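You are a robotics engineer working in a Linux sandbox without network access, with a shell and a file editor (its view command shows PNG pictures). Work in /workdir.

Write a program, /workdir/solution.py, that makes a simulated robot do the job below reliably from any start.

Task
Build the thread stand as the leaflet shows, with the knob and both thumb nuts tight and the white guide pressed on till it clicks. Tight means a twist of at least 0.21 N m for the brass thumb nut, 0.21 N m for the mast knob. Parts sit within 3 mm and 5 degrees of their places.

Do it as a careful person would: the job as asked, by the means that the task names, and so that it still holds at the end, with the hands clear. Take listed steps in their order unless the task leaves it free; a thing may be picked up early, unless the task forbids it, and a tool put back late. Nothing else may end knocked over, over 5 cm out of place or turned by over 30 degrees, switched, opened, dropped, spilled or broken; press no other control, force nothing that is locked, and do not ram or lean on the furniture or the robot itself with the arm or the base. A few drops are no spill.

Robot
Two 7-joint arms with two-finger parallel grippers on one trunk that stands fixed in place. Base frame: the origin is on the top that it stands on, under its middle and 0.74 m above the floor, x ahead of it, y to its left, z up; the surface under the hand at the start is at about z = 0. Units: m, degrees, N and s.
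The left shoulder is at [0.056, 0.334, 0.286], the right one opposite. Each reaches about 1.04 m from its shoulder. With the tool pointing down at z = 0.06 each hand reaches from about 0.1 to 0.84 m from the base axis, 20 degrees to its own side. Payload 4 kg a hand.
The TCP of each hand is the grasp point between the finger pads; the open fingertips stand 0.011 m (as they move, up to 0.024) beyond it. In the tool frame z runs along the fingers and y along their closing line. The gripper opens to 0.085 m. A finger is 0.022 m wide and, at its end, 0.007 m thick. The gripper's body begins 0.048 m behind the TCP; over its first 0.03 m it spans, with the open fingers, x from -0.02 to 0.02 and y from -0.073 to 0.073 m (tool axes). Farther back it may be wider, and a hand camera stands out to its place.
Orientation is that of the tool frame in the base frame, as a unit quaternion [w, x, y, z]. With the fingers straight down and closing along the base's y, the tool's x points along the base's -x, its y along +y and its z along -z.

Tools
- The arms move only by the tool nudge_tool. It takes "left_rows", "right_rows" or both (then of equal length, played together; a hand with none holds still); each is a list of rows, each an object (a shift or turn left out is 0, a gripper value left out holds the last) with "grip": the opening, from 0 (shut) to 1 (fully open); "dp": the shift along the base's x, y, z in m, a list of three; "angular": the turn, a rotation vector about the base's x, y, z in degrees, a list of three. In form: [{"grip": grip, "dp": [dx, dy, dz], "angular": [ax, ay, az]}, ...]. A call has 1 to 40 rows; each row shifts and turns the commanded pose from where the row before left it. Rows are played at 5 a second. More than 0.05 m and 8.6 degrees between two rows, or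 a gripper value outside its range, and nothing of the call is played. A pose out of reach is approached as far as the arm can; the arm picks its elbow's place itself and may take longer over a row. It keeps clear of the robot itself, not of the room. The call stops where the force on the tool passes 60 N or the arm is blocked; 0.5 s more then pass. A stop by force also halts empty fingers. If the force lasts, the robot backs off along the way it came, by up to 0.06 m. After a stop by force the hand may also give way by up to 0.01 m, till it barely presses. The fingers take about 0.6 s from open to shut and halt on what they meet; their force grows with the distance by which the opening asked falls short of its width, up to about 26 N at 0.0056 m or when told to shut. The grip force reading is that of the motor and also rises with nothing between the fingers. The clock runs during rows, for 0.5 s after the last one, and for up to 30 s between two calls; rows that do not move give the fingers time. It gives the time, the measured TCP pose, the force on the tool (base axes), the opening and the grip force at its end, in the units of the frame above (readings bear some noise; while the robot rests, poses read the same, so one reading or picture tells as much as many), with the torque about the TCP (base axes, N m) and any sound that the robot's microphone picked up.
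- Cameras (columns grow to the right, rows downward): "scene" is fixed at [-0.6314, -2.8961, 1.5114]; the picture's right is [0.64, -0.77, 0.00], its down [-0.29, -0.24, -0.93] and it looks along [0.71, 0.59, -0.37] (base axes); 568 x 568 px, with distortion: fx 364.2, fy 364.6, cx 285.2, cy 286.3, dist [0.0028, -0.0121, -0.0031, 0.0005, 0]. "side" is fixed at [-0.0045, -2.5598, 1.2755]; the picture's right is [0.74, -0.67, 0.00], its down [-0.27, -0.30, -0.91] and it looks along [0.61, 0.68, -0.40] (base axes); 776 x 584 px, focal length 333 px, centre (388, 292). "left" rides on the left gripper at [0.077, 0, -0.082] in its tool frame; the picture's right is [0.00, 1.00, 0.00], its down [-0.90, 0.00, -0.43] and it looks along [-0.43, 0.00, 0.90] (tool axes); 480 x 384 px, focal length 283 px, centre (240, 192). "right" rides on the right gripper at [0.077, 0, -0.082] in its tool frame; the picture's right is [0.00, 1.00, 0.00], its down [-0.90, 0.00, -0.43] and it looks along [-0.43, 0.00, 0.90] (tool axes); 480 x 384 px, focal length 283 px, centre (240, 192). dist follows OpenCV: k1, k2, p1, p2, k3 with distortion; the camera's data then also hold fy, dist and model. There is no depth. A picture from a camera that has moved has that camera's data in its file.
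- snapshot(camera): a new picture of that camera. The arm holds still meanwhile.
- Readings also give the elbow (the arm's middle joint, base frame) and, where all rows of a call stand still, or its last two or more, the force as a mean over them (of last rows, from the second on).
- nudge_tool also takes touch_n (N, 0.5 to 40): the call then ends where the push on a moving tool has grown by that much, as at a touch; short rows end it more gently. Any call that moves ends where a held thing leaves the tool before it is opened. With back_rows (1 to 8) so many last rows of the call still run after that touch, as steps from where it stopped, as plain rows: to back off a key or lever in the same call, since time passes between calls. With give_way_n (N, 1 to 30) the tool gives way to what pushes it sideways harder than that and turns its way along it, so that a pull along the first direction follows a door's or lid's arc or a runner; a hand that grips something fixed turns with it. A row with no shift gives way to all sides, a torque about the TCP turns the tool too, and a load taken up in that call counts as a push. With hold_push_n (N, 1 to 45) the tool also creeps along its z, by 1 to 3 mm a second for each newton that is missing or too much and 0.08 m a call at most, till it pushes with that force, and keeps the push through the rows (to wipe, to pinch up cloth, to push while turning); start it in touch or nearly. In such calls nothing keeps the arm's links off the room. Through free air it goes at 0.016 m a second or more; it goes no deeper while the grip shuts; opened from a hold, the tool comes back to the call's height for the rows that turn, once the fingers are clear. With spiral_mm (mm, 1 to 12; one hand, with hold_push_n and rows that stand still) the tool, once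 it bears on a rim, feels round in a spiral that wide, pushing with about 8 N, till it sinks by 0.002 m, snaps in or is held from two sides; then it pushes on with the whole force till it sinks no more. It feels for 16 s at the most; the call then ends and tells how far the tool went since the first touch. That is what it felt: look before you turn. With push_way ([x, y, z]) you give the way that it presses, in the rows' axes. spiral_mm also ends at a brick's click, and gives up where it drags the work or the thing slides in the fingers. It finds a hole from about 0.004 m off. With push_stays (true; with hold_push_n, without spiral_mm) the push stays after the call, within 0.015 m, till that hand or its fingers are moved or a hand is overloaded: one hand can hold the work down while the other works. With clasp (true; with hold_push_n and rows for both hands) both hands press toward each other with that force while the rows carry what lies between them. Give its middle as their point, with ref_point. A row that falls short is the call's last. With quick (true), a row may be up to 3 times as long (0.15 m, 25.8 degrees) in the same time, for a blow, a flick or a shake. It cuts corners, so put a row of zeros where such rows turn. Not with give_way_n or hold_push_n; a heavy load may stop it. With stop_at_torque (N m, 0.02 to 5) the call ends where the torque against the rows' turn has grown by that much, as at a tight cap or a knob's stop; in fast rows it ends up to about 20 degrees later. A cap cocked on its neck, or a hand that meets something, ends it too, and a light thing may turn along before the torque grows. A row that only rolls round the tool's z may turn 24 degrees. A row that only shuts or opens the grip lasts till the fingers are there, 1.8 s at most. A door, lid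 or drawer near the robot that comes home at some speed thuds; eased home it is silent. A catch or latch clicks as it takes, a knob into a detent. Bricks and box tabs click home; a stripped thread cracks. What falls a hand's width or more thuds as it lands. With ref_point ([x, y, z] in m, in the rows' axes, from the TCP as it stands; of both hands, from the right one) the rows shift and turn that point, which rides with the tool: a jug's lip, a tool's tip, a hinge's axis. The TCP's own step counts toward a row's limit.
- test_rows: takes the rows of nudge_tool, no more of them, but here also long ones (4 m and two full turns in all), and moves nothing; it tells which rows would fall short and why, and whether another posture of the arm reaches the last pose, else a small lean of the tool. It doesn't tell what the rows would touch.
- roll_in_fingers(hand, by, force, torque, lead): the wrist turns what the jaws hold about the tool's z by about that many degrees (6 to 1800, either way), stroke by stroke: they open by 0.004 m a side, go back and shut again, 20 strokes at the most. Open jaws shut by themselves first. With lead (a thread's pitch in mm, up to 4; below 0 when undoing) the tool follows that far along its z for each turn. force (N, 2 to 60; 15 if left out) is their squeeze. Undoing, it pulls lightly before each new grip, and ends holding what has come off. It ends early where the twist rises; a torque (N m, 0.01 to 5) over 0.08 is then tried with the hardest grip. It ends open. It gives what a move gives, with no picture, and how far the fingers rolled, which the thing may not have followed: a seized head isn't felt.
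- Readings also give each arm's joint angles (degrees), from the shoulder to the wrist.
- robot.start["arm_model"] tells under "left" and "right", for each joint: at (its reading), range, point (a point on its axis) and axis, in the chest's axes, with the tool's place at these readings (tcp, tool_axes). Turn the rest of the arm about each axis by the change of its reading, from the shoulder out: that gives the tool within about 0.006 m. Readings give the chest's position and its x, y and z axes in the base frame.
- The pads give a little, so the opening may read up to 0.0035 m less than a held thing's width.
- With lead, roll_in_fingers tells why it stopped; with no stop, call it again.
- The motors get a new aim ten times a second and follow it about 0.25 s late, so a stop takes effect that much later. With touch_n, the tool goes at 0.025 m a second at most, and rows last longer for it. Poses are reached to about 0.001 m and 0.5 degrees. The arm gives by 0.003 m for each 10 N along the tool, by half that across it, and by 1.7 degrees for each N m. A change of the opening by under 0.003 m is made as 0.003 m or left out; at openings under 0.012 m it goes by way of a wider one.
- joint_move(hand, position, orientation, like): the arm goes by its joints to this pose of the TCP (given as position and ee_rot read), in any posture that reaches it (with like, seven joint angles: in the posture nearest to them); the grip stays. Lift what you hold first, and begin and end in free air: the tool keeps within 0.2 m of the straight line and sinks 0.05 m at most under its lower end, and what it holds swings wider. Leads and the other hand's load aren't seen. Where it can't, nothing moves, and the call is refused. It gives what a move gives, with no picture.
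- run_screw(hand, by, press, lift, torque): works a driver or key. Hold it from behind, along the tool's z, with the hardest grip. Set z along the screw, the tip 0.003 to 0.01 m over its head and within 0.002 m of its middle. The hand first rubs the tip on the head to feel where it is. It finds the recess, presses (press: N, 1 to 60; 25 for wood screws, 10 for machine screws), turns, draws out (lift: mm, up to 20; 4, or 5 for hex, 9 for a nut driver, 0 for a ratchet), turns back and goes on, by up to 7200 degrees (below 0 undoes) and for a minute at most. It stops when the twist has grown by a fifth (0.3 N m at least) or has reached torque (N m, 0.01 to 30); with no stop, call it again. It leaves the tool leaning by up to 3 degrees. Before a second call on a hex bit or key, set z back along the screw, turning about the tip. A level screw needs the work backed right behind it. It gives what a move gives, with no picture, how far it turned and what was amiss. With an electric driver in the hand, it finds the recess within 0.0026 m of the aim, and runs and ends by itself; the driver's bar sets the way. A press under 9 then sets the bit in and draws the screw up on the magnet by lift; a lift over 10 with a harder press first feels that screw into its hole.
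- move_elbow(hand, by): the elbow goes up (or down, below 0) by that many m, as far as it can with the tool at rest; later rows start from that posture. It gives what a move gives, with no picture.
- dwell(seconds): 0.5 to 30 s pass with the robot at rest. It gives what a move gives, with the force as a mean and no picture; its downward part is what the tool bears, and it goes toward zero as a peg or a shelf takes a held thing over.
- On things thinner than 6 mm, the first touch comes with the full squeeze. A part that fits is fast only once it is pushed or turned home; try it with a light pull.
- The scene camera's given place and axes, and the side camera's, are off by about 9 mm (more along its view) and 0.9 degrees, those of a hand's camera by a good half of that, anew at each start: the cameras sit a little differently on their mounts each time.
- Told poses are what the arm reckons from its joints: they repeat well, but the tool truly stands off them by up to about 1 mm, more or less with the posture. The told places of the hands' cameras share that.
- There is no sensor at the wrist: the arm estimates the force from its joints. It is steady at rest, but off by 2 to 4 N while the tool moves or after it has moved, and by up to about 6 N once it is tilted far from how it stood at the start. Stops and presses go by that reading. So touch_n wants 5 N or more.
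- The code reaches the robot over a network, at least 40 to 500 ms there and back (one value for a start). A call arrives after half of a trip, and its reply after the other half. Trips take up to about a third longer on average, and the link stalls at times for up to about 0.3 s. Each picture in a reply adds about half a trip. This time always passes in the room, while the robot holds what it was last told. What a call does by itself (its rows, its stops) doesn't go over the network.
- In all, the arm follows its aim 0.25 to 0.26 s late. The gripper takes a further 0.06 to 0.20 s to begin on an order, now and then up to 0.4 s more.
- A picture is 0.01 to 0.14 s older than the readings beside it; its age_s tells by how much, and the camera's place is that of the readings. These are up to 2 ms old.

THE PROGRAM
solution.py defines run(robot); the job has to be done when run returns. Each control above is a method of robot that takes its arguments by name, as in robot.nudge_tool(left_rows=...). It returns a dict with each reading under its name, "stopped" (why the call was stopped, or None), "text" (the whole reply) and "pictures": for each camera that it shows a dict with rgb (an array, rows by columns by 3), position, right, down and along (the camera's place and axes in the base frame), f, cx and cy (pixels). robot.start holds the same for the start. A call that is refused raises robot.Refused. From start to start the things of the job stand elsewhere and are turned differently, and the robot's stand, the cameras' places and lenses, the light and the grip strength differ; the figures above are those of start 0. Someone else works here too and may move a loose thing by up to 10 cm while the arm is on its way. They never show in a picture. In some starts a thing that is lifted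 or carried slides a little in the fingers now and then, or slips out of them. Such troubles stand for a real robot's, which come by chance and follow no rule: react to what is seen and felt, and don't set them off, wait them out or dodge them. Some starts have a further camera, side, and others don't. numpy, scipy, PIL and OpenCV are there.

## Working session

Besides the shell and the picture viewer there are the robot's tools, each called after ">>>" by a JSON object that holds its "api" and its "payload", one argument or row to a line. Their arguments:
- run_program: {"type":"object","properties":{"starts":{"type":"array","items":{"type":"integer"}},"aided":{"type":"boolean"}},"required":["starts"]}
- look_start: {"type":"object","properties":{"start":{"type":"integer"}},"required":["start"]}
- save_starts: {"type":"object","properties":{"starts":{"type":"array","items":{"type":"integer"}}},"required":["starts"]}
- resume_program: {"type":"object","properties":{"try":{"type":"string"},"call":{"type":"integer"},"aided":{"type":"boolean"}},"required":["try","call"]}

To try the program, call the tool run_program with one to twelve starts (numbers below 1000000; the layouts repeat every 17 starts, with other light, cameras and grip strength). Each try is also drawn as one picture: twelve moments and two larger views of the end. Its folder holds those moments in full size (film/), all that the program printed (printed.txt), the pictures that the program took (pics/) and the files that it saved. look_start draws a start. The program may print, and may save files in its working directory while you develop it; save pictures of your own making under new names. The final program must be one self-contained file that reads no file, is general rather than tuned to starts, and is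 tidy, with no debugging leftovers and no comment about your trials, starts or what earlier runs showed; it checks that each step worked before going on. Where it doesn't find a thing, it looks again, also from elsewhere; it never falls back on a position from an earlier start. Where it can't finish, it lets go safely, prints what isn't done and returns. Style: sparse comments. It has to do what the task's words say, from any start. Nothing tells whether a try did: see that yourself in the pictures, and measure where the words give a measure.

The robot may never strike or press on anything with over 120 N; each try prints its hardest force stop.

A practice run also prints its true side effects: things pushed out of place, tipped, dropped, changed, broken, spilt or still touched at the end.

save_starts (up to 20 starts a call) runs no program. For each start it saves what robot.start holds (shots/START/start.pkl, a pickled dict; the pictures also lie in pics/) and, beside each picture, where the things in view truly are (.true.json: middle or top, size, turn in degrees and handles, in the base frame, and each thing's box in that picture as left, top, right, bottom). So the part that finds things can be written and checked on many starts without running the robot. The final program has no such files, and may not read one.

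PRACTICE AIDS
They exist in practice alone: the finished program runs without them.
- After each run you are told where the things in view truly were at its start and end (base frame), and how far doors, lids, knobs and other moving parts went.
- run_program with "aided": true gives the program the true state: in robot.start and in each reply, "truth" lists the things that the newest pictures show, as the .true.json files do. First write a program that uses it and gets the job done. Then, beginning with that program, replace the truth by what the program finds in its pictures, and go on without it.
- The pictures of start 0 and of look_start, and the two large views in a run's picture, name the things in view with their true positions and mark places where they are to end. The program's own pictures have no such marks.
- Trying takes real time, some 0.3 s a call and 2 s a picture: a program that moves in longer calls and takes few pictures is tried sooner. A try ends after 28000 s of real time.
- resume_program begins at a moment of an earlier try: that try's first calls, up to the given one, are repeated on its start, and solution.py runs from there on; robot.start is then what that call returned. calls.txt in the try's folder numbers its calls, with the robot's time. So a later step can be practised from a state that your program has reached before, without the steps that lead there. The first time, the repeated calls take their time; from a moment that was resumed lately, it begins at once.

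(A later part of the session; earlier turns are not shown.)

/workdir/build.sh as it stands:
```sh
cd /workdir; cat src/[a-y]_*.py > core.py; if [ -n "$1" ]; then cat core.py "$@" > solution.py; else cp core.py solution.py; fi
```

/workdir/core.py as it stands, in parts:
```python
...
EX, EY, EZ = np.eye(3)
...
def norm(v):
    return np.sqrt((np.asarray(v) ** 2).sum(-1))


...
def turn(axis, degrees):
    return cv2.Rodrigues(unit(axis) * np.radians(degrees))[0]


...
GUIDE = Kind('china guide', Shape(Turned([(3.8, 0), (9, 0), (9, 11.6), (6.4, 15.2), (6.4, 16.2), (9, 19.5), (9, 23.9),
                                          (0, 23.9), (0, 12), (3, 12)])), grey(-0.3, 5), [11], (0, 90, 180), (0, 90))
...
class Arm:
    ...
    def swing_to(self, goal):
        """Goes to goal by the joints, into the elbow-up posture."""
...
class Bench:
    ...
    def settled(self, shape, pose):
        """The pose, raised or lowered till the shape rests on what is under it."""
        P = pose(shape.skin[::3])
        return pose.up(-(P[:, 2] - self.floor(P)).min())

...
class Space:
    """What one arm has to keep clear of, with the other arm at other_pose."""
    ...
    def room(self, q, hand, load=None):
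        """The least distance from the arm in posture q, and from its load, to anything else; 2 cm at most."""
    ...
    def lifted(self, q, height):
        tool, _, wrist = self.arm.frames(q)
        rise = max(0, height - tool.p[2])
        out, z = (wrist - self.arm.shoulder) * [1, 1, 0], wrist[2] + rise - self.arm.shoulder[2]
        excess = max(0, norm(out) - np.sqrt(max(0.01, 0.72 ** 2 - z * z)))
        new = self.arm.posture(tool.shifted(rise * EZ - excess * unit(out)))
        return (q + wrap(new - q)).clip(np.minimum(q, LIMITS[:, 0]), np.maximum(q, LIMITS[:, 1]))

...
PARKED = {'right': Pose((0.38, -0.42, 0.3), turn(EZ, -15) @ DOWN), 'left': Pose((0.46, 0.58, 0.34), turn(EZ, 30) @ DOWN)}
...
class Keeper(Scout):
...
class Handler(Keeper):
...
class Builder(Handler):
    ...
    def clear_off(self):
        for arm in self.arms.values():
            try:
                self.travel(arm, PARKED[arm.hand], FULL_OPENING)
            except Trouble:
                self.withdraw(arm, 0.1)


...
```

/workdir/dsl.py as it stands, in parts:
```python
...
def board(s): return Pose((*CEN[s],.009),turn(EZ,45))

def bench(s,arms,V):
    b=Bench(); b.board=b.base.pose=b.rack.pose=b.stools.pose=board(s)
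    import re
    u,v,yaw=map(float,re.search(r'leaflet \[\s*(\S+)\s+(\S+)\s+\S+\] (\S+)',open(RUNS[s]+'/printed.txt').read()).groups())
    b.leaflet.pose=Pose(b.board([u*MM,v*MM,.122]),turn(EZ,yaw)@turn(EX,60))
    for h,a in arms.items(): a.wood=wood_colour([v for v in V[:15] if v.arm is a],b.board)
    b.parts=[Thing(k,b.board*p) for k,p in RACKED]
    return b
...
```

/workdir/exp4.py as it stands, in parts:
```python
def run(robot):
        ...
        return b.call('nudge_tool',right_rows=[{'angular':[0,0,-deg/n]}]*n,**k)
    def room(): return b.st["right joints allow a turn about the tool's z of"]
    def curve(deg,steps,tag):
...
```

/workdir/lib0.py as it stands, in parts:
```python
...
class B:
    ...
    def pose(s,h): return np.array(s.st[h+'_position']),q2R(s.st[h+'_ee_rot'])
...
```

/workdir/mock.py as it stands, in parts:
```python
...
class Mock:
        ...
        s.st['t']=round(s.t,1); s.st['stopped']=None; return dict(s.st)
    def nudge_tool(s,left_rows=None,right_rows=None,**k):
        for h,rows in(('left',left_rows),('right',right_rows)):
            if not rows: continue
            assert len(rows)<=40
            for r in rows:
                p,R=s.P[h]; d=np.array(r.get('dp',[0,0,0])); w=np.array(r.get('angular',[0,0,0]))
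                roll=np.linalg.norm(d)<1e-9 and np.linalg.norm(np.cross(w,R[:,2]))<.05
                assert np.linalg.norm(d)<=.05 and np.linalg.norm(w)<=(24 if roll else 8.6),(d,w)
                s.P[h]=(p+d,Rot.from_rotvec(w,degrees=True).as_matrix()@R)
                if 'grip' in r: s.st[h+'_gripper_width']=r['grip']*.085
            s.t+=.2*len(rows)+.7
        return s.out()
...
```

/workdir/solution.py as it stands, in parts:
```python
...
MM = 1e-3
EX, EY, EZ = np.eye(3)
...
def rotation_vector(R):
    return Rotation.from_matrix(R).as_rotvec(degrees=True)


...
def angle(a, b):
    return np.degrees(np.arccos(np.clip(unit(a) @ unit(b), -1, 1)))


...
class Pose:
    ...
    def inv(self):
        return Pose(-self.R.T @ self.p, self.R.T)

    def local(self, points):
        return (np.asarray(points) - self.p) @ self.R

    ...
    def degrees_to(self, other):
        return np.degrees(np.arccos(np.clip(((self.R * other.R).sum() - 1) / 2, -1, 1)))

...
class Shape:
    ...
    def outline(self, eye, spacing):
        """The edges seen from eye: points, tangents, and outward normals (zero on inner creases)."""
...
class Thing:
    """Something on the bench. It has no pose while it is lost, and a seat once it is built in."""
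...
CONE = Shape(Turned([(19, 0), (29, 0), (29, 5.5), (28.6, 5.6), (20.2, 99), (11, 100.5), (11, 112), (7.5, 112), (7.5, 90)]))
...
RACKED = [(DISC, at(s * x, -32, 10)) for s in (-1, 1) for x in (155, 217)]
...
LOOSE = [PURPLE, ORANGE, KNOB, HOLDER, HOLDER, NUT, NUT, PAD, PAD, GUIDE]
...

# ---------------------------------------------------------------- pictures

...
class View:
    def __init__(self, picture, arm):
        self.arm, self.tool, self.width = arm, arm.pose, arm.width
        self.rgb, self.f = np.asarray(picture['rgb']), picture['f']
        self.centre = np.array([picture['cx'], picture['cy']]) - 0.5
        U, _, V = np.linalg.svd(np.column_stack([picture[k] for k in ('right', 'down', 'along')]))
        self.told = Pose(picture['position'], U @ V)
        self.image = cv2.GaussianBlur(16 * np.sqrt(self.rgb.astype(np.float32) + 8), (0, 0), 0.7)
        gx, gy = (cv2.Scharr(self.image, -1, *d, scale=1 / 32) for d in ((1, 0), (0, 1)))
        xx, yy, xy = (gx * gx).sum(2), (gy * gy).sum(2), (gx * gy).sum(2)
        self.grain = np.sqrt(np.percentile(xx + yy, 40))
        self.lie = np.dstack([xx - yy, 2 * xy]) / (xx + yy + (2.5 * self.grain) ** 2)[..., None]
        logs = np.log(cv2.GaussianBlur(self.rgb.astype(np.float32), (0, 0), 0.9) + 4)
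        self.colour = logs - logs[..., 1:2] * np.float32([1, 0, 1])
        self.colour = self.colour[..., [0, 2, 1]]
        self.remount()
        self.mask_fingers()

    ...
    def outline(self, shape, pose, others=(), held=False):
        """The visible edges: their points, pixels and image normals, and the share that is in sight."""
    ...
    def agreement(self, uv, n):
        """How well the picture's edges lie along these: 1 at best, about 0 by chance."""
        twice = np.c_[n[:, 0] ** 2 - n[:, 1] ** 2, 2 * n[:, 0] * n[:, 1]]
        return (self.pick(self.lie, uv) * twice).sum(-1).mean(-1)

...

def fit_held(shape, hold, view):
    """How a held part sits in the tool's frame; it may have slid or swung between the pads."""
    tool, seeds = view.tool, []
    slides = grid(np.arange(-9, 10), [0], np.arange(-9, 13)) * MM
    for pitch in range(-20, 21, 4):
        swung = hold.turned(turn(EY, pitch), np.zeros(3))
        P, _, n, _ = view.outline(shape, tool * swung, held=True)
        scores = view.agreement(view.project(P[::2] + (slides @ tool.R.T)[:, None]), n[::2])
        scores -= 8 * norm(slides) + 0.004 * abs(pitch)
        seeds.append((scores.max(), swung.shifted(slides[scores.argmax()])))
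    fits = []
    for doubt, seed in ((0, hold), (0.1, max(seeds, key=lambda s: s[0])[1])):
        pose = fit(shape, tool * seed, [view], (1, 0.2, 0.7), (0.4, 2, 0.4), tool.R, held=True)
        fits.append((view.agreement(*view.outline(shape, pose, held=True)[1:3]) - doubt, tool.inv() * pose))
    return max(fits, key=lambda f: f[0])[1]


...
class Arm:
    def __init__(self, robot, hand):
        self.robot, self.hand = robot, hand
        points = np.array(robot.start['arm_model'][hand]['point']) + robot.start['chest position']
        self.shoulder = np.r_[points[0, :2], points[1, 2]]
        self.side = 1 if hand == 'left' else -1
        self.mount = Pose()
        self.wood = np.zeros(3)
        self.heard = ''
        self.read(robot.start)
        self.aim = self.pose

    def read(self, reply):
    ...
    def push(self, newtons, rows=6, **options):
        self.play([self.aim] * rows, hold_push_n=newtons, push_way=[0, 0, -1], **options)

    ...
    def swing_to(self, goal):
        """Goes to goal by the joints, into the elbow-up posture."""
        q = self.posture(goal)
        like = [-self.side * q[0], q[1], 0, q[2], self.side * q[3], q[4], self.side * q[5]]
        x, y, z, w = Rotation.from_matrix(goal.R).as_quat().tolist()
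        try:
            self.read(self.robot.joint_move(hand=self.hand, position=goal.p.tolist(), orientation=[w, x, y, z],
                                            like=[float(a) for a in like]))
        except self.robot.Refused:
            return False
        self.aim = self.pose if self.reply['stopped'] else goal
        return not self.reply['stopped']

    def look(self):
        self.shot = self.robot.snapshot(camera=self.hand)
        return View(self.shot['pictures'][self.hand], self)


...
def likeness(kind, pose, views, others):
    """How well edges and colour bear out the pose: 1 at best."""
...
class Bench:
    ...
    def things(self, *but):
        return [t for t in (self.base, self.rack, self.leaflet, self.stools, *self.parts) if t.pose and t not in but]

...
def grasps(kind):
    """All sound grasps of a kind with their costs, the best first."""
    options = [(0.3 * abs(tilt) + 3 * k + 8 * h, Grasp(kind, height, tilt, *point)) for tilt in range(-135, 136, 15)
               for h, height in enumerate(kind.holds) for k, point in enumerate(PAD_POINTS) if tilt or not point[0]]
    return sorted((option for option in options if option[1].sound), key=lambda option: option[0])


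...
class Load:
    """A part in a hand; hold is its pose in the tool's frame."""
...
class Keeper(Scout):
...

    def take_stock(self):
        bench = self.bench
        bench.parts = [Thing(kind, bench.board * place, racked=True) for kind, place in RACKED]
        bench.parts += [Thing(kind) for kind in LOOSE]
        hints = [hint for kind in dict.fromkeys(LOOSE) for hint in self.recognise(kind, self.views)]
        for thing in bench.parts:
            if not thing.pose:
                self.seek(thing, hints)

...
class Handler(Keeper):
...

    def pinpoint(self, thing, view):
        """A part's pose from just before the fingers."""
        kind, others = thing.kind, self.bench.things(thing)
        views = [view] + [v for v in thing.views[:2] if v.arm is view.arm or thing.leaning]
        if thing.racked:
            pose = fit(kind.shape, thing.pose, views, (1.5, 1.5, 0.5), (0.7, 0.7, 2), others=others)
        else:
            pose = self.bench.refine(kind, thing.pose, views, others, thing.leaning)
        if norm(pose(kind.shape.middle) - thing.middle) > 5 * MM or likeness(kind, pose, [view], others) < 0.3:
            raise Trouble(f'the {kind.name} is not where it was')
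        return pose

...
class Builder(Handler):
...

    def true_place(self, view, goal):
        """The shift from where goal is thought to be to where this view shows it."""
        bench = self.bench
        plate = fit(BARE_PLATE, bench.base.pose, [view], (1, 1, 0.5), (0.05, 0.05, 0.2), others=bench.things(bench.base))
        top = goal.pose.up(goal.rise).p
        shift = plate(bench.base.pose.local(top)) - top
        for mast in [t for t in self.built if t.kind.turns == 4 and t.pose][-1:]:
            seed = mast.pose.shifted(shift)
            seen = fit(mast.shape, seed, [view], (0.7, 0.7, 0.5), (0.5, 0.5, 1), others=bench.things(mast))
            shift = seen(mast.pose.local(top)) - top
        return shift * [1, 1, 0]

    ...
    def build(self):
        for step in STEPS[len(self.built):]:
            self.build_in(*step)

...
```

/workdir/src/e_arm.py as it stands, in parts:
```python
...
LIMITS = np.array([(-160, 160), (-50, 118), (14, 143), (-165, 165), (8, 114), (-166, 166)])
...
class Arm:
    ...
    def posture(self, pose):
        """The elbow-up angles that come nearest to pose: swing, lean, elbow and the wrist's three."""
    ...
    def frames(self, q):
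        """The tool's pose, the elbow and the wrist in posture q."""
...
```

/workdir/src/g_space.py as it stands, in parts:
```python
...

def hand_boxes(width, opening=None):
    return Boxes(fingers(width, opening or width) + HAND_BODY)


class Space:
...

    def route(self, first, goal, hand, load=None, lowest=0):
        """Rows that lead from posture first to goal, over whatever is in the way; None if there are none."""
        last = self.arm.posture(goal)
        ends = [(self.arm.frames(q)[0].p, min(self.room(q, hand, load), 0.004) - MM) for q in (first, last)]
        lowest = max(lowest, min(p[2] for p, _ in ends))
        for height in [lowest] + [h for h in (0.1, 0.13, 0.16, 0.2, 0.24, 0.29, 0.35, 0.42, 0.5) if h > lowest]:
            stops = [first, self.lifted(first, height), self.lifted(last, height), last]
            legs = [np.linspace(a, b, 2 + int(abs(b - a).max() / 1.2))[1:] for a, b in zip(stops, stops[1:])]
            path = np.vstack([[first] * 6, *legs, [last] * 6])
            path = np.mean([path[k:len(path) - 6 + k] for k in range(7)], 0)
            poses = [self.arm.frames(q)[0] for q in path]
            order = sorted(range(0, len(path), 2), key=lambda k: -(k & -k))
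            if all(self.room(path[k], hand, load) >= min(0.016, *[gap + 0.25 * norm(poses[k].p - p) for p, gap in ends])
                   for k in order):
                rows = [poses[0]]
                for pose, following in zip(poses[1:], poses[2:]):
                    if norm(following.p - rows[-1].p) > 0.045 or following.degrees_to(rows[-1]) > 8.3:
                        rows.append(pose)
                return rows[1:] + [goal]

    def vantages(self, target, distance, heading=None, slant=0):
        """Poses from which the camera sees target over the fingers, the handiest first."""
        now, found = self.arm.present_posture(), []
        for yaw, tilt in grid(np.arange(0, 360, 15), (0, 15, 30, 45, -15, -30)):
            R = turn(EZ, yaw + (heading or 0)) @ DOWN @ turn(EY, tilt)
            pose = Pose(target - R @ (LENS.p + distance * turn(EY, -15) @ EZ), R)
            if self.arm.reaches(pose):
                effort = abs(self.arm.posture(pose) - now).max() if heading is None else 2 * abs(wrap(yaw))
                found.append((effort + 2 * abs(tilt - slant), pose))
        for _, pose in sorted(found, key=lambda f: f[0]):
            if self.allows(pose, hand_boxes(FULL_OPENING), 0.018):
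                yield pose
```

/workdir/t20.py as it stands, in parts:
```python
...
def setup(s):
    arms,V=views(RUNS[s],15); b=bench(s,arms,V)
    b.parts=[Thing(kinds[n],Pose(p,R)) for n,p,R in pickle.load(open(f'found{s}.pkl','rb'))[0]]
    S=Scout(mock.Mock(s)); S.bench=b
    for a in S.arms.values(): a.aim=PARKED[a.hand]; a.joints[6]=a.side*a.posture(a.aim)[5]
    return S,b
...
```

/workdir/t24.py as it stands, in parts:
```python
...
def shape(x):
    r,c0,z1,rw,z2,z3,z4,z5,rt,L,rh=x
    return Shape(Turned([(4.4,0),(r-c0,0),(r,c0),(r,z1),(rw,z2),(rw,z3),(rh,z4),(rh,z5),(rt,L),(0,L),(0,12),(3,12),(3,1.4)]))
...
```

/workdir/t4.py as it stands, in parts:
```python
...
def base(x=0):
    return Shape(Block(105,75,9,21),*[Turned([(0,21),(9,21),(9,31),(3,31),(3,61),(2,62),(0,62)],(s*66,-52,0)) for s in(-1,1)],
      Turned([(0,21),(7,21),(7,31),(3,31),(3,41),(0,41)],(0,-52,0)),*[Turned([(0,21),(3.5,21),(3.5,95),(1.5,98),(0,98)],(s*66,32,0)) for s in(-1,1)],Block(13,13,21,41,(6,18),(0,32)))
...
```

```bash
cd /workdir && export OMP_NUM_THREADS=1 && cat > dev.py <<'E'


# dev only
import pickle, time, base64, traceback
LOG = open('log.txt', 'w')
STATE = None
HOOK = [None]
_print = print
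def log(*a): _print(*a, file=LOG, flush=True)
def print(*a): log('!!', *a); _print(f'[{NOW["n"]}]', *[str(x)[:110] for x in a])
NOW = {'n': 0, 'v': 0, 'b': None, 'last': {}, 't': 0}
def uvz(p):
    b = NOW['b'].bench
    return np.round(b.board.local(p) / MM, 1).tolist()
def r1(x): return np.round(x, 1).tolist()
class Proxy:
    def __init__(s, robot, start):
        s.r, s.start, s.Refused = robot, start, robot.Refused
    def __getattr__(s, name):
        f = getattr(s.r, name)
        def call(**k):
            NOW['n'] += 1
            r = f(**k)
            if name != 'snapshot':
                h = k.get('hand') or ('left' if 'left_rows' in k else 'right')
                NOW['last'] = {x: y for x, y in r.items() if x not in ('pictures', 'truth', 'text')}; NOW['t'] = r['t']
                o = {x: y for x, y in k.items() if not x.endswith('_rows') and x not in ('position', 'orientation', 'like', 'hand', 'push_way')}
                ex = {x: str(y)[:150] for x, y in r.items() if y is not None and not (x.startswith(('left_', 'right_', 'chest')) or 'joints allow' in x or x in ('text', 'truth', 'pictures', 't'))}
                log(f"   #{NOW['n']} t{r['t']} {h[0]}{len(k.get(h + '_rows', []))} {uvz(r[h + '_position'])} F{r[h + '_force']} w{r[h + '_gripper_width'] * 1e3:.1f} J3,7 {r[h + '_joint angles'][2]:.0f},{r[h + '_joint angles'][6]:.0f}", o or '', ex or '')
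            return r
        return call
def dump(b):
    P = lambda p: p and (p.p, p.R)
    return dict(board=P(b.bench.board), base=P(b.bench.base.pose), leaflet=P(b.bench.leaflet.pose),
                parts=[(t.kind.name, P(t.pose), t.leaning, t.racked, P(t.seat), t.last_place) for t in b.bench.parts],
                built=[b.bench.parts.index(t) for t in b.built], arms={h: (P(a.mount), a.wood, P(a.aim), a.heard) for h, a in b.arms.items()},
                load=b.load and (b.bench.parts.index(b.load.thing), P(b.load.hold), b.load.arm.hand, b.load.width, [g[1] for g in grasps(b.load.thing.kind)].index(b.load.grasp)),
                now={k: v for k, v in NOW.items() if k != 'b'}, start={k: v for k, v in b.robot.start.items() if k in ('arm_model', 'chest position')})
def restore(b, d):
    P = lambda p: p and Pose(*p)
    kinds = {k.name: k for k in LOOSE + [r[0] for r in RACKED]}
    B = b.bench; B.board = B.rack.pose = B.stools.pose = P(d['board']); B.base.pose = P(d['base']); B.leaflet.pose = P(d['leaflet']); B.parts = []
    for n, p, le, ra, se, la in d['parts']:
        t = Thing(kinds[n], P(p), le, ra); t.seat, t.last_place = P(se), la; B.parts.append(t)
    b.built = [B.parts[i] for i in d['built']]
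    for h, (m, w, aim, heard) in d['arms'].items(): a = b.arms[h]; a.mount, a.wood, a.aim, a.heard = P(m), w, P(aim), heard
    if d['load']:
        i, hold, h, w, g = d['load']; b.load = Load(b.arms[h], B.parts[i], grasps(B.parts[i].kind)[g][1]); b.load.hold, b.load.width = P(hold), w
_look = Arm.look
def look(self):
    v = _look(self); NOW['v'] += 1; v.number = NOW['v']
    p = self.shot['pictures'][self.hand]
    pickle.dump(dict(p, rgb=cv2.imencode('.png', np.asarray(p['rgb']))[1], hand=self.hand, tcp=(self.pose.p, self.pose.R), width=self.width, mount=(self.mount.p, self.mount.R), cast=self.wood,
                     truth=self.shot.get('truth'), tag=traceback.extract_stack()[-3].name, t=self.reply['t'], joints=self.joints, extra=dump(NOW['b'])), open(f'v{v.number:03d}.pkl', 'wb'))
    log(f'   view {v.number} #{NOW["n"]}', traceback.extract_stack()[-3].name)
    return v
Arm.look = look
def wrapm(cls, name, after):
    f = getattr(cls, name) if cls else globals()[name]
    def g(*a, **k):
        t = time.process_time(); r = f(*a, **k); s = after(r, *a, **k)
        if s: log(f' {name}:', s, f'({time.process_time() - t:.0f}s)' if time.process_time() - t > 2 else '')
        return r
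    setattr(cls, name, g) if cls else globals().__setitem__(name, g)
def desc(t): return f'{t.kind.name} ' + (f'{uvz(t.middle)} t{angle(t.pose.z, EZ):.0f} s{t.score:.2f}' if t.pose else 'LOST')
wrapm(Keeper, 'check', lambda r, s, t, v: f'{r} {desc(t)}')
wrapm(Keeper, 'watch', lambda r, s, *a: r and [desc(t) for t in s.bench.parts if not t.pose or t.shape is CONE])
wrapm(Keeper, 'take_stock', lambda r, s: [desc(t) for t in s.bench.parts if not t.racked])
wrapm(Keeper, 'seek', lambda r, s, t, *a: desc(t))
wrapm(Handler, 'plan', lambda r, *a: f'{r.arm.hand} cost {r.cost:.0f} tilt {r.grasp.tilt} tool {r1(r.grasp.tool.p / MM)} w {r.grasp.width / MM:.1f} to {uvz(r.goal.pose.p)}' if r else 'none')
wrapm(Handler, 'pinpoint', lambda r, s, t, v: f'{r1((r(t.shape.middle) - t.middle) / MM)} {r.degrees_to(t.pose):.1f}deg like {likeness(t.kind, r, [v], s.bench.things(t)):.2f}')
wrapm(None, 'fit_held', lambda r, sh, h, v: f'{r1((r(h.inv().p)) / MM)} {r1(rotation_vector(r.R @ h.R.T))} e{v.agreement(*v.outline(sh, v.tool * r, held=True)[1:3]):.2f}')
wrapm(Builder, 'true_place', lambda r, s, *a: r1(r @ s.bench.board.R / MM))
wrapm(Handler, 'lower', lambda r, s, tool, left: f'left {r / MM:.1f} of {left / MM:.1f}, off {r1((s.load.arm.pose.p - tool.p) @ s.bench.board.R / MM)[:2]}')
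wrapm(Builder, 'seated', lambda r, *a: str(np.round(r, 4)))
_build_in = Builder.build_in
def build_in(self, kind, *a):
    pickle.dump(dump(self), open(f'state{len(self.built)}.pkl', 'wb'))
    log(f'STEP {len(self.built)} {kind.name} after call {NOW["n"]} t{NOW["t"]} cpu {time.process_time():.0f}')
    if len(self.built) == STOP: raise SystemExit
    _build_in(self, kind, *a)
Builder.build_in = build_in
_init = Builder.__init__
def init(self, robot):
    start = dict(robot.start)
    if STATE:
        d = pickle.loads(base64.b64decode(STATE)); start = {**d['start'], **d['now']['last']}; NOW.update(d['now'])
    _init(self, Proxy(robot, start)); NOW['b'] = self
    if STATE:
        restore(self, d); self.get_bearings = self.take_stock = lambda: None
Builder.__init__ = init
STOP = None
_run = run
def run(robot):
    try:
        if HOOK[0]: HOOK[0](Builder(robot))
        else: _run(robot)
    except SystemExit: pass
    except Exception: log(traceback.format_exc()); _print(traceback.format_exc()[-700:])
    log(f'END t{NOW["t"]} calls {NOW["n"]} views {NOW["v"]} cpu {time.process_time():.0f}')
E
cat > mk.py <<'E'
"""mk.py [stop=N] [state=FILE] [extra.py..]: dev build"""
import sys,os,base64,pickle
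os.system('sh build.sh dev.py'); s=open('solution.py').read()
for a in sys.argv[1:]:
    if a.startswith('stop='): s+=f'STOP = {a[5:]}\n'
    elif a.startswith('state='):
        d=pickle.load(open(a[6:],'rb')); d=d.get('extra',d); print('resume at call',d['now']['n']); s+=f'STATE = {base64.b64encode(pickle.dumps(d))!r}\n'
    else: s+=open(a).read()
open('solution.py','w').write(s)
E
python3 mk.py && python3 -c "
import ast;ast.parse(open('solution.py').read())"; python3 -m pyflakes solution.py 2>&1 | head
```

```text
python3.13: No module named pyflakes
```

>>> {"api": "run_program", "payload": {
  "starts": [0],
  "aided": true
}}

```text
start 0: the program ran to its end; ended at 10 s after 3 calls; force stops 0; side effects: none; picture: runs/015_start0/film.png
truly, at the start (base frame, m): cone holder middle [0.194, -0.181, 0.027], turned -156.0 degrees; cork pad middle [0.433, -0.107, 0.014], turned 45.0 degrees; tension disc middle [0.422, -0.005, 0.021], turned 45.0 degrees; tension disc middle [0.378, -0.049, 0.021], turned 45.0 degrees; purple yarn cone middle [0.228, -0.095, 0.065], turned -38.0 degrees; tension spring middle [0.337, -0.09, 0.028], turned 45.0 degrees; cork pad middle [0.809, 0.401, 0.013], turned 61.0 degrees; tension disc middle [0.641, 0.214, 0.021], turned 45.0 degrees; cone holder middle [0.725, 0.427, 0.036], turned -26.0 degrees; tension disc middle [0.685, 0.258, 0.021], turned 45.0 degrees; tension spring middle [0.726, 0.299, 0.028], turned 45.0 degrees; green mast middle [0.343, -0.194, 0.075], turned 45.0 degrees; orange yarn cone middle [0.706, 0.033, 0.056], turned -78.0 degrees; silver mast middle [0.831, 0.293, 0.079], turned 45.0 degrees; guide arm middle [0.595, 0.041, 0.022], turned 45.0 degrees; china guide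 middle [0.358, 0.01, 0.018], turned 122.0 degrees
truly, at the end (base frame, m): cone holder middle [0.194, -0.181, 0.027], turned -156.0 degrees; cork pad middle [0.433, -0.107, 0.014], turned 45.0 degrees; tension disc middle [0.422, -0.005, 0.021], turned 45.0 degrees; tension disc middle [0.378, -0.049, 0.021], turned 45.0 degrees; purple yarn cone middle [0.228, -0.095, 0.065], turned -38.0 degrees; tension spring middle [0.337, -0.09, 0.028], turned 45.0 degrees; cork pad middle [0.809, 0.401, 0.013], turned 61.0 degrees; tension disc middle [0.641, 0.214, 0.021], turned 45.0 degrees; cone holder middle [0.725, 0.427, 0.036], turned -26.0 degrees; tension disc middle [0.685, 0.258, 0.021], turned 45.0 degrees; tension spring middle [0.726, 0.299, 0.028], turned 45.0 degrees; green mast middle [0.343, -0.194, 0.075], turned 45.0 degrees; orange yarn cone middle [0.706, 0.033, 0.056], turned -78.0 degrees; silver mast middle [0.831, 0.293, 0.079], turned 45.0 degrees; guide arm middle [0.595, 0.041, 0.022], turned 45.0 degrees; china guide middle [0.358, 0.01, 0.018], turned 122.0 degrees
      ~~~~~~~~~~^^^^^
  File "solution.py", line 1131, in space
    return Space(self.bench, arm, other, PARKED[other.hand], self.load and self.load.thing, *but)
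  File "solution.py", line 873, in __init__
    self.points = np.vstack([t.pose(t.shape.skin) for t in bench.things(*but)])
                  ~~~~~~~~~^^^^^^^^^^^^^^^^^^^^^^^^^^^^^^^^^^^^^^^^^^^^^^^^^^^^
    return _nx.concatenate(arrs, 0, dtype=dtype, casting=casting)
           ~~~~~~~~~~~~~~~^^^^^^^^^^^^^^^^^^^^^^^^^^^^^^^^^^^^^^^
ValueError: need at least one array to concatenate
```

```bash
cd /workdir && export OMP_NUM_THREADS=1 && python3 - <<'E'
p='src/g_space.py'; s=open(p).read()
s=s.replace("np.vstack([t.pose(t.shape.skin) for t in bench.things(*but)])","np.vstack([np.zeros(3)] + [t.pose(t.shape.skin) for t in bench.things(*but)])")
open(p,'w').write(s)
E
sh build.sh; cat > t26.py <<'E'
"""whole build on the kinematic mock with perfect perception"""
from t20 import *
import core as C
class M(mock.Mock):
    def nudge_tool(s,**k):
        h='left' if 'left_rows' in k else 'right'; r=super().nudge_tool(**k)
        w=s.want
        if w and r[h+'_gripper_width']<w and s.hand==h: s.st[h+'_gripper_width']=r[h+'_gripper_width']=w
        if k.get('hold_push_n',0)>20: r['heard']='snap'
        if 'stop_at_torque' in k and 'hold_push_n' not in k:
            s.k+=1
            if s.k%5>1: r['stopped']='torque'
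        return r
class V:
    def __init__(s,arm): s.arm=arm; s.tool=arm.pose
Arm.look=lambda a:V(a)
Keeper.check=lambda s,t,v:True; Keeper.watch=lambda *a:False; Handler.pinpoint=lambda s,t,v:t.pose; C.fit_held=lambda sh,h,v:h
Builder.true_place=lambda *a:np.zeros(3); Builder.seated=lambda *a:True
_take=Handler.take
def take(s,t,P):
    s.robot.want=P.grasp.width; s.robot.hand=P.arm.hand
    if P.cost>62 or not P.goal.final: print(f" {t.kind.name[-8:]}:{P.arm.hand[0]}{P.cost:.0f}t{P.grasp.tilt}"+('' if P.goal.final else f'>{np.round(s.bench.board.local(P.goal.pose.p)[:2]/MM).astype(int)}'),end='',flush=True)
    _take(s,t,P)
Handler.take=take
_lg=Handler.let_go
def lg(s,p): s.robot.want=0; return _lg(s,p)
Handler.let_go=lg
for s in map(int,sys.argv[1:]):
    S,b=setup(s); m=M(s); m.want=m.k=0; B=Builder(m); B.bench=b
    for t in b.parts[:9]: t.racked=True
    g=[t for t in b.parts if t.kind is GUIDE][0]
    if angle(g.pose.z,EZ)<60:
        R=turn(EZ,70)@turn(EY,90); g.pose=b.settled(g.shape,Pose(g.middle-R@g.shape.middle,R))
    for a in B.arms.values(): a.swing_to(PARKED[a.hand])
    t0=time.time(); print('s',s,end='')
    try: B.build(); B.clear_off()
    except Trouble as e: print('STOP',e)
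    print(f' | robot {m.t:.0f}s calls {m.calls} cpu {time.time()-t0:.0f}s',flush=True)
E
(timeout 550 python3 t26.py 1 2 3 5 > o1.txt 2>&1 &) ; timeout 550 python3 t26.py 16 12 9 13 > o2.txt 2>&1; cat o1.txt o2.txt | cut -c1-300 | tail -40
```

```text
 na guide:l97t-45no free way for the left hand
 na guide:l97t-45no free way for the left hand
 na guide:l97t-45no free way for the left hand
STOP the china guide could not be fitted
 | robot 182s calls 103 cpu 33s
s 12 na guide:r120t60the brass thumb nut does not go on
the brass thumb nut does not go on
the brass thumb nut does not go on
the brass thumb nut does not go on
the brass thumb nut does not go on
the brass thumb nut does not go on
the brass thumb nut does not go on
the brass thumb nut does not go on
the brass thumb nut does not go on
the brass thumb nut does not go on
STOP the brass thumb nut could not be fitted
 | robot 501s calls 265 cpu 33s
s 9 na guide:r100t105>[ -32 -208] na guide:l103t-45no free way for the left hand
 na guide:l97t-45no free way for the left hand
 na guide:l97t-45no free way for the left hand
 na guide:l97t-45no free way for the left hand
 na guide:l97t-45no free way for the left hand
 na guide:l97t-45no free way for the left hand
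 na guide:l97t-45no free way for the left hand
 na guide:l97t-45no free way for the left hand
 na guide:l97t-45no free way for the left hand
STOP the china guide could not be fitted
 | robot 179s calls 102 cpu 32s
s 13 na guide:r99t60the brass thumb nut does not go on
the brass thumb nut does not go on
the brass thumb nut does not go on
the brass thumb nut does not go on
the brass thumb nut does not go on
the brass thumb nut does not go on
the brass thumb nut does not go on
the brass thumb nut does not go on
the brass thumb nut does not go on
the brass thumb nut does not go on
STOP the brass thumb nut could not be fitted
 | robot 491s calls 264 cpu 30s
```

```bash
cd /workdir && export OMP_NUM_THREADS=1 && head -c 700 o1.txt; echo; cat > t27.py <<'E'
import sys; sys.argv=sys.argv[:1]+['9']
src=open('t26.py').read()
src=src.replace("for s in map(int,sys.argv[1:]):","""
_route=Space.route
def route(s,first,goal,hand,load=None,lowest=0):
    r=_route(s,first,goal,hand,load,lowest)
    if r is None:
        last=s.arm.posture(goal); print('\\nNO',first.round(),last.round(),[round(s.room(q,hand,load),4) for q in(first,last)],lowest,np.round(s.bench.board.local(goal.p),3),np.round(s.bench.board.R.T@goal.z,2))
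        for h in(.1,.16,.24,.35):
            stops=[first,s.lifted(first,h),s.lifted(last,h),last]
            print(h,[[round(s.room(q,hand,load)*1e3) for q in np.linspace(a,b,12)] for a,b in zip(stops,stops[1:])])
        raise SystemExit
    return r
Space.route=route
for s in map(int,sys.argv[1:]):""")
exec(src)
E
python3 t27.py
```

```text
s 1 na guide:l61t-90>[-152 -128] na guide:r102t60 humb nut:r45t-15>[-160 -100]no free way for the right hand
no free way for the right hand
no free way for the right hand
the brass thumb nut does not go on
the brass thumb nut does not go on
the brass thumb nut does not go on
the brass thumb nut does not go on
the brass thumb nut does not go on
the brass thumb nut does not go on
the brass thumb nut does not go on
the brass thumb nut does not go on
the brass thumb nut does not go on
STOP the brass thumb nut could not be fitted
 | robot 508s calls 267 cpu 45s
s 2 na guide:r112t-60the brass thumb nut does not go on
the brass thumb nut does not go on
the brass thumb nut does not go on
the brass t
s 9 na guide:r100t105>[ -32 -208] na guide:l103t-45
NO [ -48.   49.  106.  104.   33. -145.] [ -5.  63.  62. -30.  91. -35.] [np.float64(0.0181), np.float64(0.0071)] 0.157 [ 0.016 -0.053  0.069] [-0.7   0.06 -0.71]
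0.1 [[18, 19, 19, 20, 20, 20, 20, 20, 20, 20, 20, 20], [20, 20, 20, 18, 16, 11, 0, -15, -14, -3, 0, 10], [10, 10, 10, 9, 9, 9, 9, 8, 8, 8, 7, 7]]
0.16 [[18, 19, 20, 20, 20, 20, 20, 20, 20, 20, 20, 20], [20, 20, 20, 20, 20, 20, 20, 3, 9, 18, 18, 18], [18, 17, 16, 15, 14, 13, 12, 11, 10, 9, 8, 7]]
0.24 [[18, 20, 20, 20, 20, 20, 20, 20, 20, 20, 20, 20], [20, 20, 20, 20, 20, 20, 20, 20, 20, 20, 20, 20], [20, 20, 20, 20, 19, 17, 16, 14, 12, 11, 9, 7]]
0.35 [[18, 20, 20, 20, 20, 20, 20, 20, 20, 20, 20, 20], [20, 20, 20, 20, 20, 20, 20, 20, 20, 20, 20, 20], [20, 20, 20, 20, 20, 19, 17, 15, 13, 11, 9, 7]]
```

```bash
cd /workdir && export OMP_NUM_THREADS=1 && python3 - <<'E'
p='src/g_space.py'; s=open(p).read()
s=s.replace('''        for height in [lowest] + [h for h in (0.1, 0.13, 0.16, 0.2, 0.24, 0.29, 0.35, 0.42, 0.5) if h > lowest]:
''','''        heights = [lowest] + [h for h in (0.1, 0.13, 0.16, 0.2, 0.24, 0.29, 0.35, 0.42, 0.5) if h > lowest]
        for flare, height in itertools.product((0.25, 0.05, 0.01), heights):
''').replace("gap + 0.25 * norm(","gap + flare * norm(")
open(p,'w').write(s)
p='t26.py'; s=open(p).read()
s=s.replace("_take=Handler.take","_so=Builder.screw_on; Builder.screw_on=lambda s,h:_so(s,0)\n_take=Handler.take")
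open(p,'w').write(s)
E
sh build.sh; (timeout 550 python3 t26.py 1 2 3 5 > o1.txt 2>&1 &) ; timeout 550 python3 t26.py 16 12 9 13 > o2.txt 2>&1; cat o1.txt o2.txt | uniq -c | cut -c1-300 | tail -30
```

```text
      1 s 12 na guide:r120t60no free way for the right hand
      1  cork pad:l89t-15 e holder:l65t90>[  19 -239]no free way for the left hand
      1  e holder:l66t-90>[  19 -239] e holder:l76t-45 ver mast:l81t-60>[ -11 -269] ver mast:r82t60 | robot 655s calls 250 cpu 92s
      1 s 9 na guide:r100t105>[ -32 -208] na guide:l103t-45 ver mast:l80t60>[ -11 -269] humb nut:l71t30>[-140 -120] cork pad:l81t15 cork pad:l68t0 ver mast:r81t60 | robot 679s calls 262 cpu 66s
      1 s 13 na guide:r99t60 humb nut:l52t15>[-160 -100] arn cone:r93t60no free way for the right hand
      3 no free way for the right hand
      1 Traceback (most recent call last):
      1   File "/workdir/t26.py", line 37, in <module>
      1     try: B.build(); B.clear_off()
      1          ~~~~~~~^^
      1   File "/workdir/core.py", line 1575, in build
      1     self.build_in(*step)
      1     ~~~~~~~~~~~~~^^^^^^^
      1   File "/workdir/core.py", line 1557, in build_in
      1     step = self.fetch(thing, goal)
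      1   File "/workdir/core.py", line 1323, in fetch
      1     arm = self.inspect(thing)
      1   File "/workdir/core.py", line 1297, in inspect
      1     self.seek(thing)
      1     ~~~~~~~~~^^^^^^^
      1   File "/workdir/core.py", line 1246, in seek
      1     for hint in self.recognise(kind, [view])[:2] if view and distance > 0.25 else ():
      1                 ~~~~~~~~~~~~~~^^^^^^^^^^^^^^
      1   File "/workdir/core.py", line 1224, in recognise
      1     for found in self.bench.search(kind, views, self.bench.things()):
      1                  ~~~~~~~~~~~~~~~~~^^^^^^^^^^^^^^^^^^^^^^^^^^^^^^^^^^
      1   File "/workdir/core.py", line 827, in search
      1     for spot in view.spots(kind, self.leaflet)[:12]:
      1                 ^^^^^^^^^^
      1 AttributeError: 'V' object has no attribute 'spots'
```

```bash
cd /workdir && export OMP_NUM_THREADS=1 && cat o1.txt | uniq -c | cut -c1-300 | head; head -5 o2.txt | cut -c1-300; sed -i "s/sys.argv=sys.argv\[:1\]+\['9'\]/pass/; s/for h in(.1,.16,.24,.35):/print(load and np.round(load[0].p,3), np.round(s.bench.board.local(s.arm.frames(first)[0].p),3))\n        for h in(.24,.35):/" t27.py; (python3 t27.py 12 > o1.txt 2>&1 &); python3 t27.py 13; cat o1.txt
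```

```text
      1 s 1 na guide:l61t-90>[-152 -128] na guide:r102t60 humb nut:r45t-15>[-160 -100] cork pad:l64t0 cork pad:l106t45 e holder:l122t-60 | robot 630s calls 249 cpu 46s
      1 s 2 na guide:r112t-60 humb nut:l52t15>[-160 -100] ver mast:l79t-30>[ -71 -269] ver mast:l81t-30 | robot 633s calls 250 cpu 65s
      1 s 3 na guide:r93t-30 | robot 579s calls 230 cpu 39s
      1 s 5 na guide:r75t90>[   8 -208] na guide:l102t-45 humb nut:r44t-15>[-160 -100] ver mast:l81t-60>[ -11 -269] cork pad:l66t30 ver mast:r82t60no free way for the left hand
      9 no free way for the left hand
      1 STOP the mast knob could not be fitted
      1  | robot 607s calls 246 cpu 82s
s 16 na guide:r85t90>[ -32 -208] na guide:l101t-45 ver mast:l86t-60>[  89 -200] humb nut:l68t30>[-160 -100] e holder:l57t90>[-101 -219]no free way for the left hand
 e holder:l57t90>[-101 -219]no free way for the left hand
 e holder:l57t-90>[-101 -219] e holder:l77t60 arn cone:r62t-120>[-101 -259] ver mast:l82t60 | robot 737s calls 285 cpu 128s
s 12 na guide:r120t60no free way for the right hand
 cork pad:l89t-15 e holder:l65t90>[  19 -239]no free way for the left hand
s 13 na guide:r99t60 humb nut:l52t15>[-160 -100] arn cone:r93t60
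NO [149.  38. 143. -49.  40. -32.] [  29.   65.   46.   50.  104. -125.] [np.float64(0.0154), np.float64(0.014)] 0.21574424190221464 [-0.062  0.016  0.187] [-0.22  0.84 -0.5 ]
[-0.064  0.     0.056] [-0.525  0.103  0.059]
0.24 [[15, 12, 10, 10, 16, 20, 20, 20, 20, 20, 20, 20], [20, 20, 20, -13, -30, -30, -30, 0, 0, 20, 20, 20], [20, 20, 20, 20, 20, 20, 20, 20, 20, 20, 18, 14]]
0.35 [[15, 3, -4, 9, 4, 0, 1, 5, 13, 20, 20, 20], [20, 20, 20, -17, -30, -30, -13, 20, 20, 20, 20, 20], [20, 20, 20, 20, 20, 20, 20, 20, 20, 20, 20, 14]]
s 12 na guide:r120t60
NO [ 45.  57.  47.   0.  76. 161.] [ 98.  13. 142.  -9.  40. 166.] [np.float64(0.02), 0.02] 0.157 [-0.477  0.05   0.105] [-0.07 -0.25 -0.97]
None [ 0.066 -0.052  0.123]
0.24 [[20, 20, 20, 20, 20, 20, 20, 20, 20, 20, 20, 20], [20, 20, 20, 20, 20, 20, 20, 20, 5, -12, -15, 20], [20, 20, 19, 17, 16, 16, 15, 16, 18, 19, 20, 20]]
0.35 [[20, 20, 20, 20, 20, 20, 20, 20, 20, 20, 20, 20], [20, 20, 20, 20, 20, 20, 20, 20, 9, -10, -6, 20], [20, 14, 6, 0, -3, -5, -5, -2, 2, 9, 16, 20]]
```

```bash
cd /workdir && export OMP_NUM_THREADS=1 && python3 - <<'E'
p='src/g_space.py'; s=open(p).read()
a=s.index('    def route('); b=s.index('    def vantages')
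s=s[:a]+'''    def route(self, first, goal, hand, load=None, lowest=0):
        """Poses that lead from posture first to goal, over or round whatever is in the way; None if there are none."""
        last = self.arm.posture(goal)
        ends = [(self.arm.frames(q)[0].p, min(self.room(q, hand, load), 0.004) - MM) for q in (first, last)]

        def free(a, b, flare=0.03):
            path = leg(a, b, 2.4)
            for k in sorted(range(len(path)), key=lambda k: -(k & -k)):
                p = self.arm.frames(path[k])[0].p
                if self.room(path[k], hand, load) < min(0.016, *[gap + flare * norm(p - end) for end, gap in ends]):
                    return False
            return True

        lowest = max(lowest, min(p[2] for p, _ in ends))
        heights = [lowest] + [h for h in (0.1, 0.13, 0.16, 0.2, 0.24, 0.29, 0.35, 0.42, 0.5) if h > lowest]
        arches = [[first, self.lifted(first, h), self.lifted(last, h), last] for h in heights]
        stops = next((a for flare in (0.25, 0.03) for a in arches if all(free(a[k], a[k + 1], flare) for k in (1, 0, 2))), None)
        stops = stops or self.detour(arches, free)
        if not stops:
            return None
        path = np.vstack([[first] * 6, *[leg(a, b, 1.2) for a, b in zip(stops, stops[1:])], [last] * 6])
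        poses = [self.arm.frames(path[k:k + 7].mean(0))[0] for k in range(len(path) - 6)]
        rows = poses[:1]
        for pose, following in zip(poses[1:], poses[2:]):
            if norm(following.p - rows[-1].p) > 0.045 or following.degrees_to(rows[-1]) > 8.3:
                rows.append(pose)
        return rows[1:] + [goal]

    def detour(self, arches, free):
        """Grows a tree of postures from either end till the two meet, and cuts the corners of that way."""
        first, last, random = arches[0][0], arches[0][3], np.random.default_rng(0)
        trees = [[[end]] + [[end, a[k]] for a in arches if free(end, a[k])] for end, k in ((first, 1), (last, 2))]

        def nearest(tree, q):
            return min(tree, key=lambda path: norm((path[-1] - q) * [3, 3, 2, 1, 1.5, 0.3]))

        for k in range(800):
            aim = (first + random.uniform(-0.2, 1.2) * (last - first) + random.normal(0, 30, 6)).clip(*LIMITS.T)
            path = nearest(trees[k % 2], aim)
            q = path[-1] + (aim - path[-1]) * min(1, random.uniform(4, 25) / abs(aim - path[-1]).max())
            u, v, z = self.bench.board.local(self.arm.frames(q)[0].p)
            if -0.7 < u < 0.5 and -0.45 < v < 0.35 and z < 0.5 and free(path[-1], q):
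                trees[k % 2].append(path + [q])
                rest = nearest(trees[1 - k % 2], q)
                if free(q, rest[-1]):
                    way, stops = (path + [q] + rest[::-1])[::-1 if k % 2 else 1], [0]
                    while stops[-1] < len(way) - 1:
                        ahead = range(len(way) - 1, stops[-1] + 1, -1)
                        stops.append(next((j for j in ahead if free(way[stops[-1]], way[j], 0.25)), stops[-1] + 1))
                    return [way[j] for j in stops]

'''+s[b:]
s=s.replace('''def hand_boxes(''','''def leg(a, b, step):
    return np.linspace(a, b, 2 + int(abs(b - a).max() / step))[1:]


def hand_boxes(''')
open(p,'w').write(s)
E
sh build.sh; sed -i "s/^_take=Handler.take/_d=Space.detour\ndef det(s,*a):\n    t=time.time(); r=_d(s,*a); print(f' D{r and len(r)}({time.time()-t:.0f}s)',end=''); return r\nSpace.detour=det\n_take=Handler.take/" t26.py;  (timeout 570 python3 t26.py 5 12 6 8 10 > o1.txt 2>&1 &) ; timeout 570 python3 t26.py 13 16 11 15 > o2.txt 2>&1; sleep 20; cat o1.txt o2.txt | uniq -c | cut -c1-400 | tail -30
```

```text
      1 s 5 na guide:r75t90>[   8 -208] na guide:l102t-45 humb nut:r44t-15>[-160 -100] ver mast:l81t-60>[ -11 -269] cork pad:l66t30 ver mast:r82t60 D4(0s) D5(0s) | robot 673s calls 261 cpu 78s
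      1 s 12 na guide:r120t60 D6(0s) cork pad:l89t-15 e holder:l65t90>[  19 -239] D4(0s) D4(0s) e holder:l83t-45 ver mast:l81t-60>[ -11 -269] ver mast:r82t60 | robot 655s calls 248 cpu 77s
      1 s 6 na guide:r99t60 cork pad:l72t15 D3(0s) D3(0s) e holder:l81t-45 | robot 585s calls 230 cpu 43s
      1 s 8 na guide:r94t60 D3(0s) | robot 583s calls 230 cpu 41s
      1 s 10 na guide:r107t-60 humb nut:l70t30>[-160 -100] cork pad:l81t15s 13 na guide:r99t60 humb nut:l52t15>[-160 -100] arn cone:r93t60 DNone(1s)no free way for the right hand
      1  D6(1s) | robot 618s calls 249 cpu 50s
      1 s 16 na guide:r85t90>[ -32 -208] na guide:l101t-45 ver mast:l86t-60>[  89 -200] humb nut:l68t30>[-160 -100] e holder:l57t90>[-101 -219] D3(0s) D5(0s) e holder:l77t60 arn cone:r62t-120>[-101 -259] ver mast:l82t60 | robot 729s calls 281 cpu 110s
      1 s 11 na guide:r112t60 cork pad:l68t15 D5(0s) D4(0s) | robot 590s calls 230 cpu 39s
      1 s 15 na guide:l62t-90>[172  60] na guide:r104t-60 humb nut:r65t-30>[160  60] humb nut:l91t-45>[160  60] D3(0s) | robot 644s calls 258 cpu 60s
```

```bash
cd /workdir && sed -i 's/for k in range(800):/for k in range(3000):/' src/g_space.py && python3 mk.py
```

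```text
(no output)
```

>>> {"api": "run_program", "payload": {
  "starts": [0],
  "aided": true
}}

```text
start 0: the program ran to its end; ended at 313 s after 155 calls; force stops 0; side effects: none; picture: runs/016_start0/film.png
truly, at the start (base frame, m): cone holder middle [0.194, -0.181, 0.027], turned -156.0 degrees; cork pad middle [0.433, -0.107, 0.014], turned 45.0 degrees; tension disc middle [0.422, -0.005, 0.021], turned 45.0 degrees; tension disc middle [0.378, -0.049, 0.021], turned 45.0 degrees; purple yarn cone middle [0.228, -0.095, 0.065], turned -38.0 degrees; tension spring middle [0.337, -0.09, 0.028], turned 45.0 degrees; cork pad middle [0.809, 0.401, 0.013], turned 61.0 degrees; tension disc middle [0.641, 0.214, 0.021], turned 45.0 degrees; cone holder middle [0.725, 0.427, 0.036], turned -26.0 degrees; tension disc middle [0.685, 0.258, 0.021], turned 45.0 degrees; tension spring middle [0.726, 0.299, 0.028], turned 45.0 degrees; green mast middle [0.343, -0.194, 0.075], turned 45.0 degrees; orange yarn cone middle [0.706, 0.033, 0.056], turned -78.0 degrees; silver mast middle [0.831, 0.293, 0.079], turned 45.0 degrees; guide arm middle [0.595, 0.041, 0.022], turned 45.0 degrees; china guide middle [0.358, 0.01, 0.018], turned 122.0 degrees
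truly, at the end (base frame, m): cone holder middle [0.194, -0.181, 0.027], turned -156.0 degrees; cork pad middle [0.433, -0.107, 0.014], turned 45.0 degrees; tension disc middle [0.5, 0.044, 0.035], turned 26.0 degrees; tension disc middle [0.499, 0.044, 0.04], turned 54.0 degrees; purple yarn cone middle [0.228, -0.095, 0.065], turned -38.0 degrees; tension spring middle [0.499, 0.043, 0.051], turned 13.0 degrees; tension disc middle [0.593, 0.137, 0.035], turned 46.0 degrees; cone holder middle [0.726, 0.427, 0.036], turned -26.0 degrees; tension disc middle [0.592, 0.137, 0.04], turned 32.0 degrees; tension spring middle [0.62, 0.101, 0.015], turned 26.0 degrees; green mast middle [0.343, -0.194, 0.075], turned 45.0 degrees; orange yarn cone middle [0.706, 0.033, 0.056], turned -78.0 degrees; silver mast middle [0.831, 0.294, 0.079], turned 45.0 degrees; guide arm middle [0.596, 0.041, 0.022], turned 44.0 degrees; china guide middle [0.546, 0.091, 0.045], turned -55.0 degrees; mast knob middle [0.586, 0.304, 0.021], turned -117.0 degrees
truly, parts that move: brown carton back bottom flap turns from 90 (shut) to 0 (open) degrees: 0 at the start, 0 to 0 on the way, 0 at the end; brown carton left bottom flap turns from 90 (shut) to 0 (open) degrees: 0 at the start, 0 to 0 on the way, 0 at the end
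0, 12)], touch_n=9)
    ~~~~~~~~^^^^^^^^^^^^^^^^^^^^^^^^^^^^^^^^^^^^^^^^^^^^^^^^^^^^^^^^^^^^^^^^^^^^^^^^^^^^^^^^^^^^^^^^^^^^^^^
  File "solution.py", line 636, in play
    stopped = self.read(self.robot.nudge_tool(**{self.hand + '_rows': rows[first:first + 40]}, **options))['stopped']
                        ~~~~~~~~~~~~~~~~~~~~~^^^^^^^^^^^^^^^^^^^^^^^^^^^^^^^^^^^^^^^^^^^^^^^^^^^^^^^^^^^^
  File "solution.py", line 1651, in call
    r = f(**k)
           ~~~~~~~~~~~~^^
Refused: row 1 steps farther than a row can; nothing moved
```

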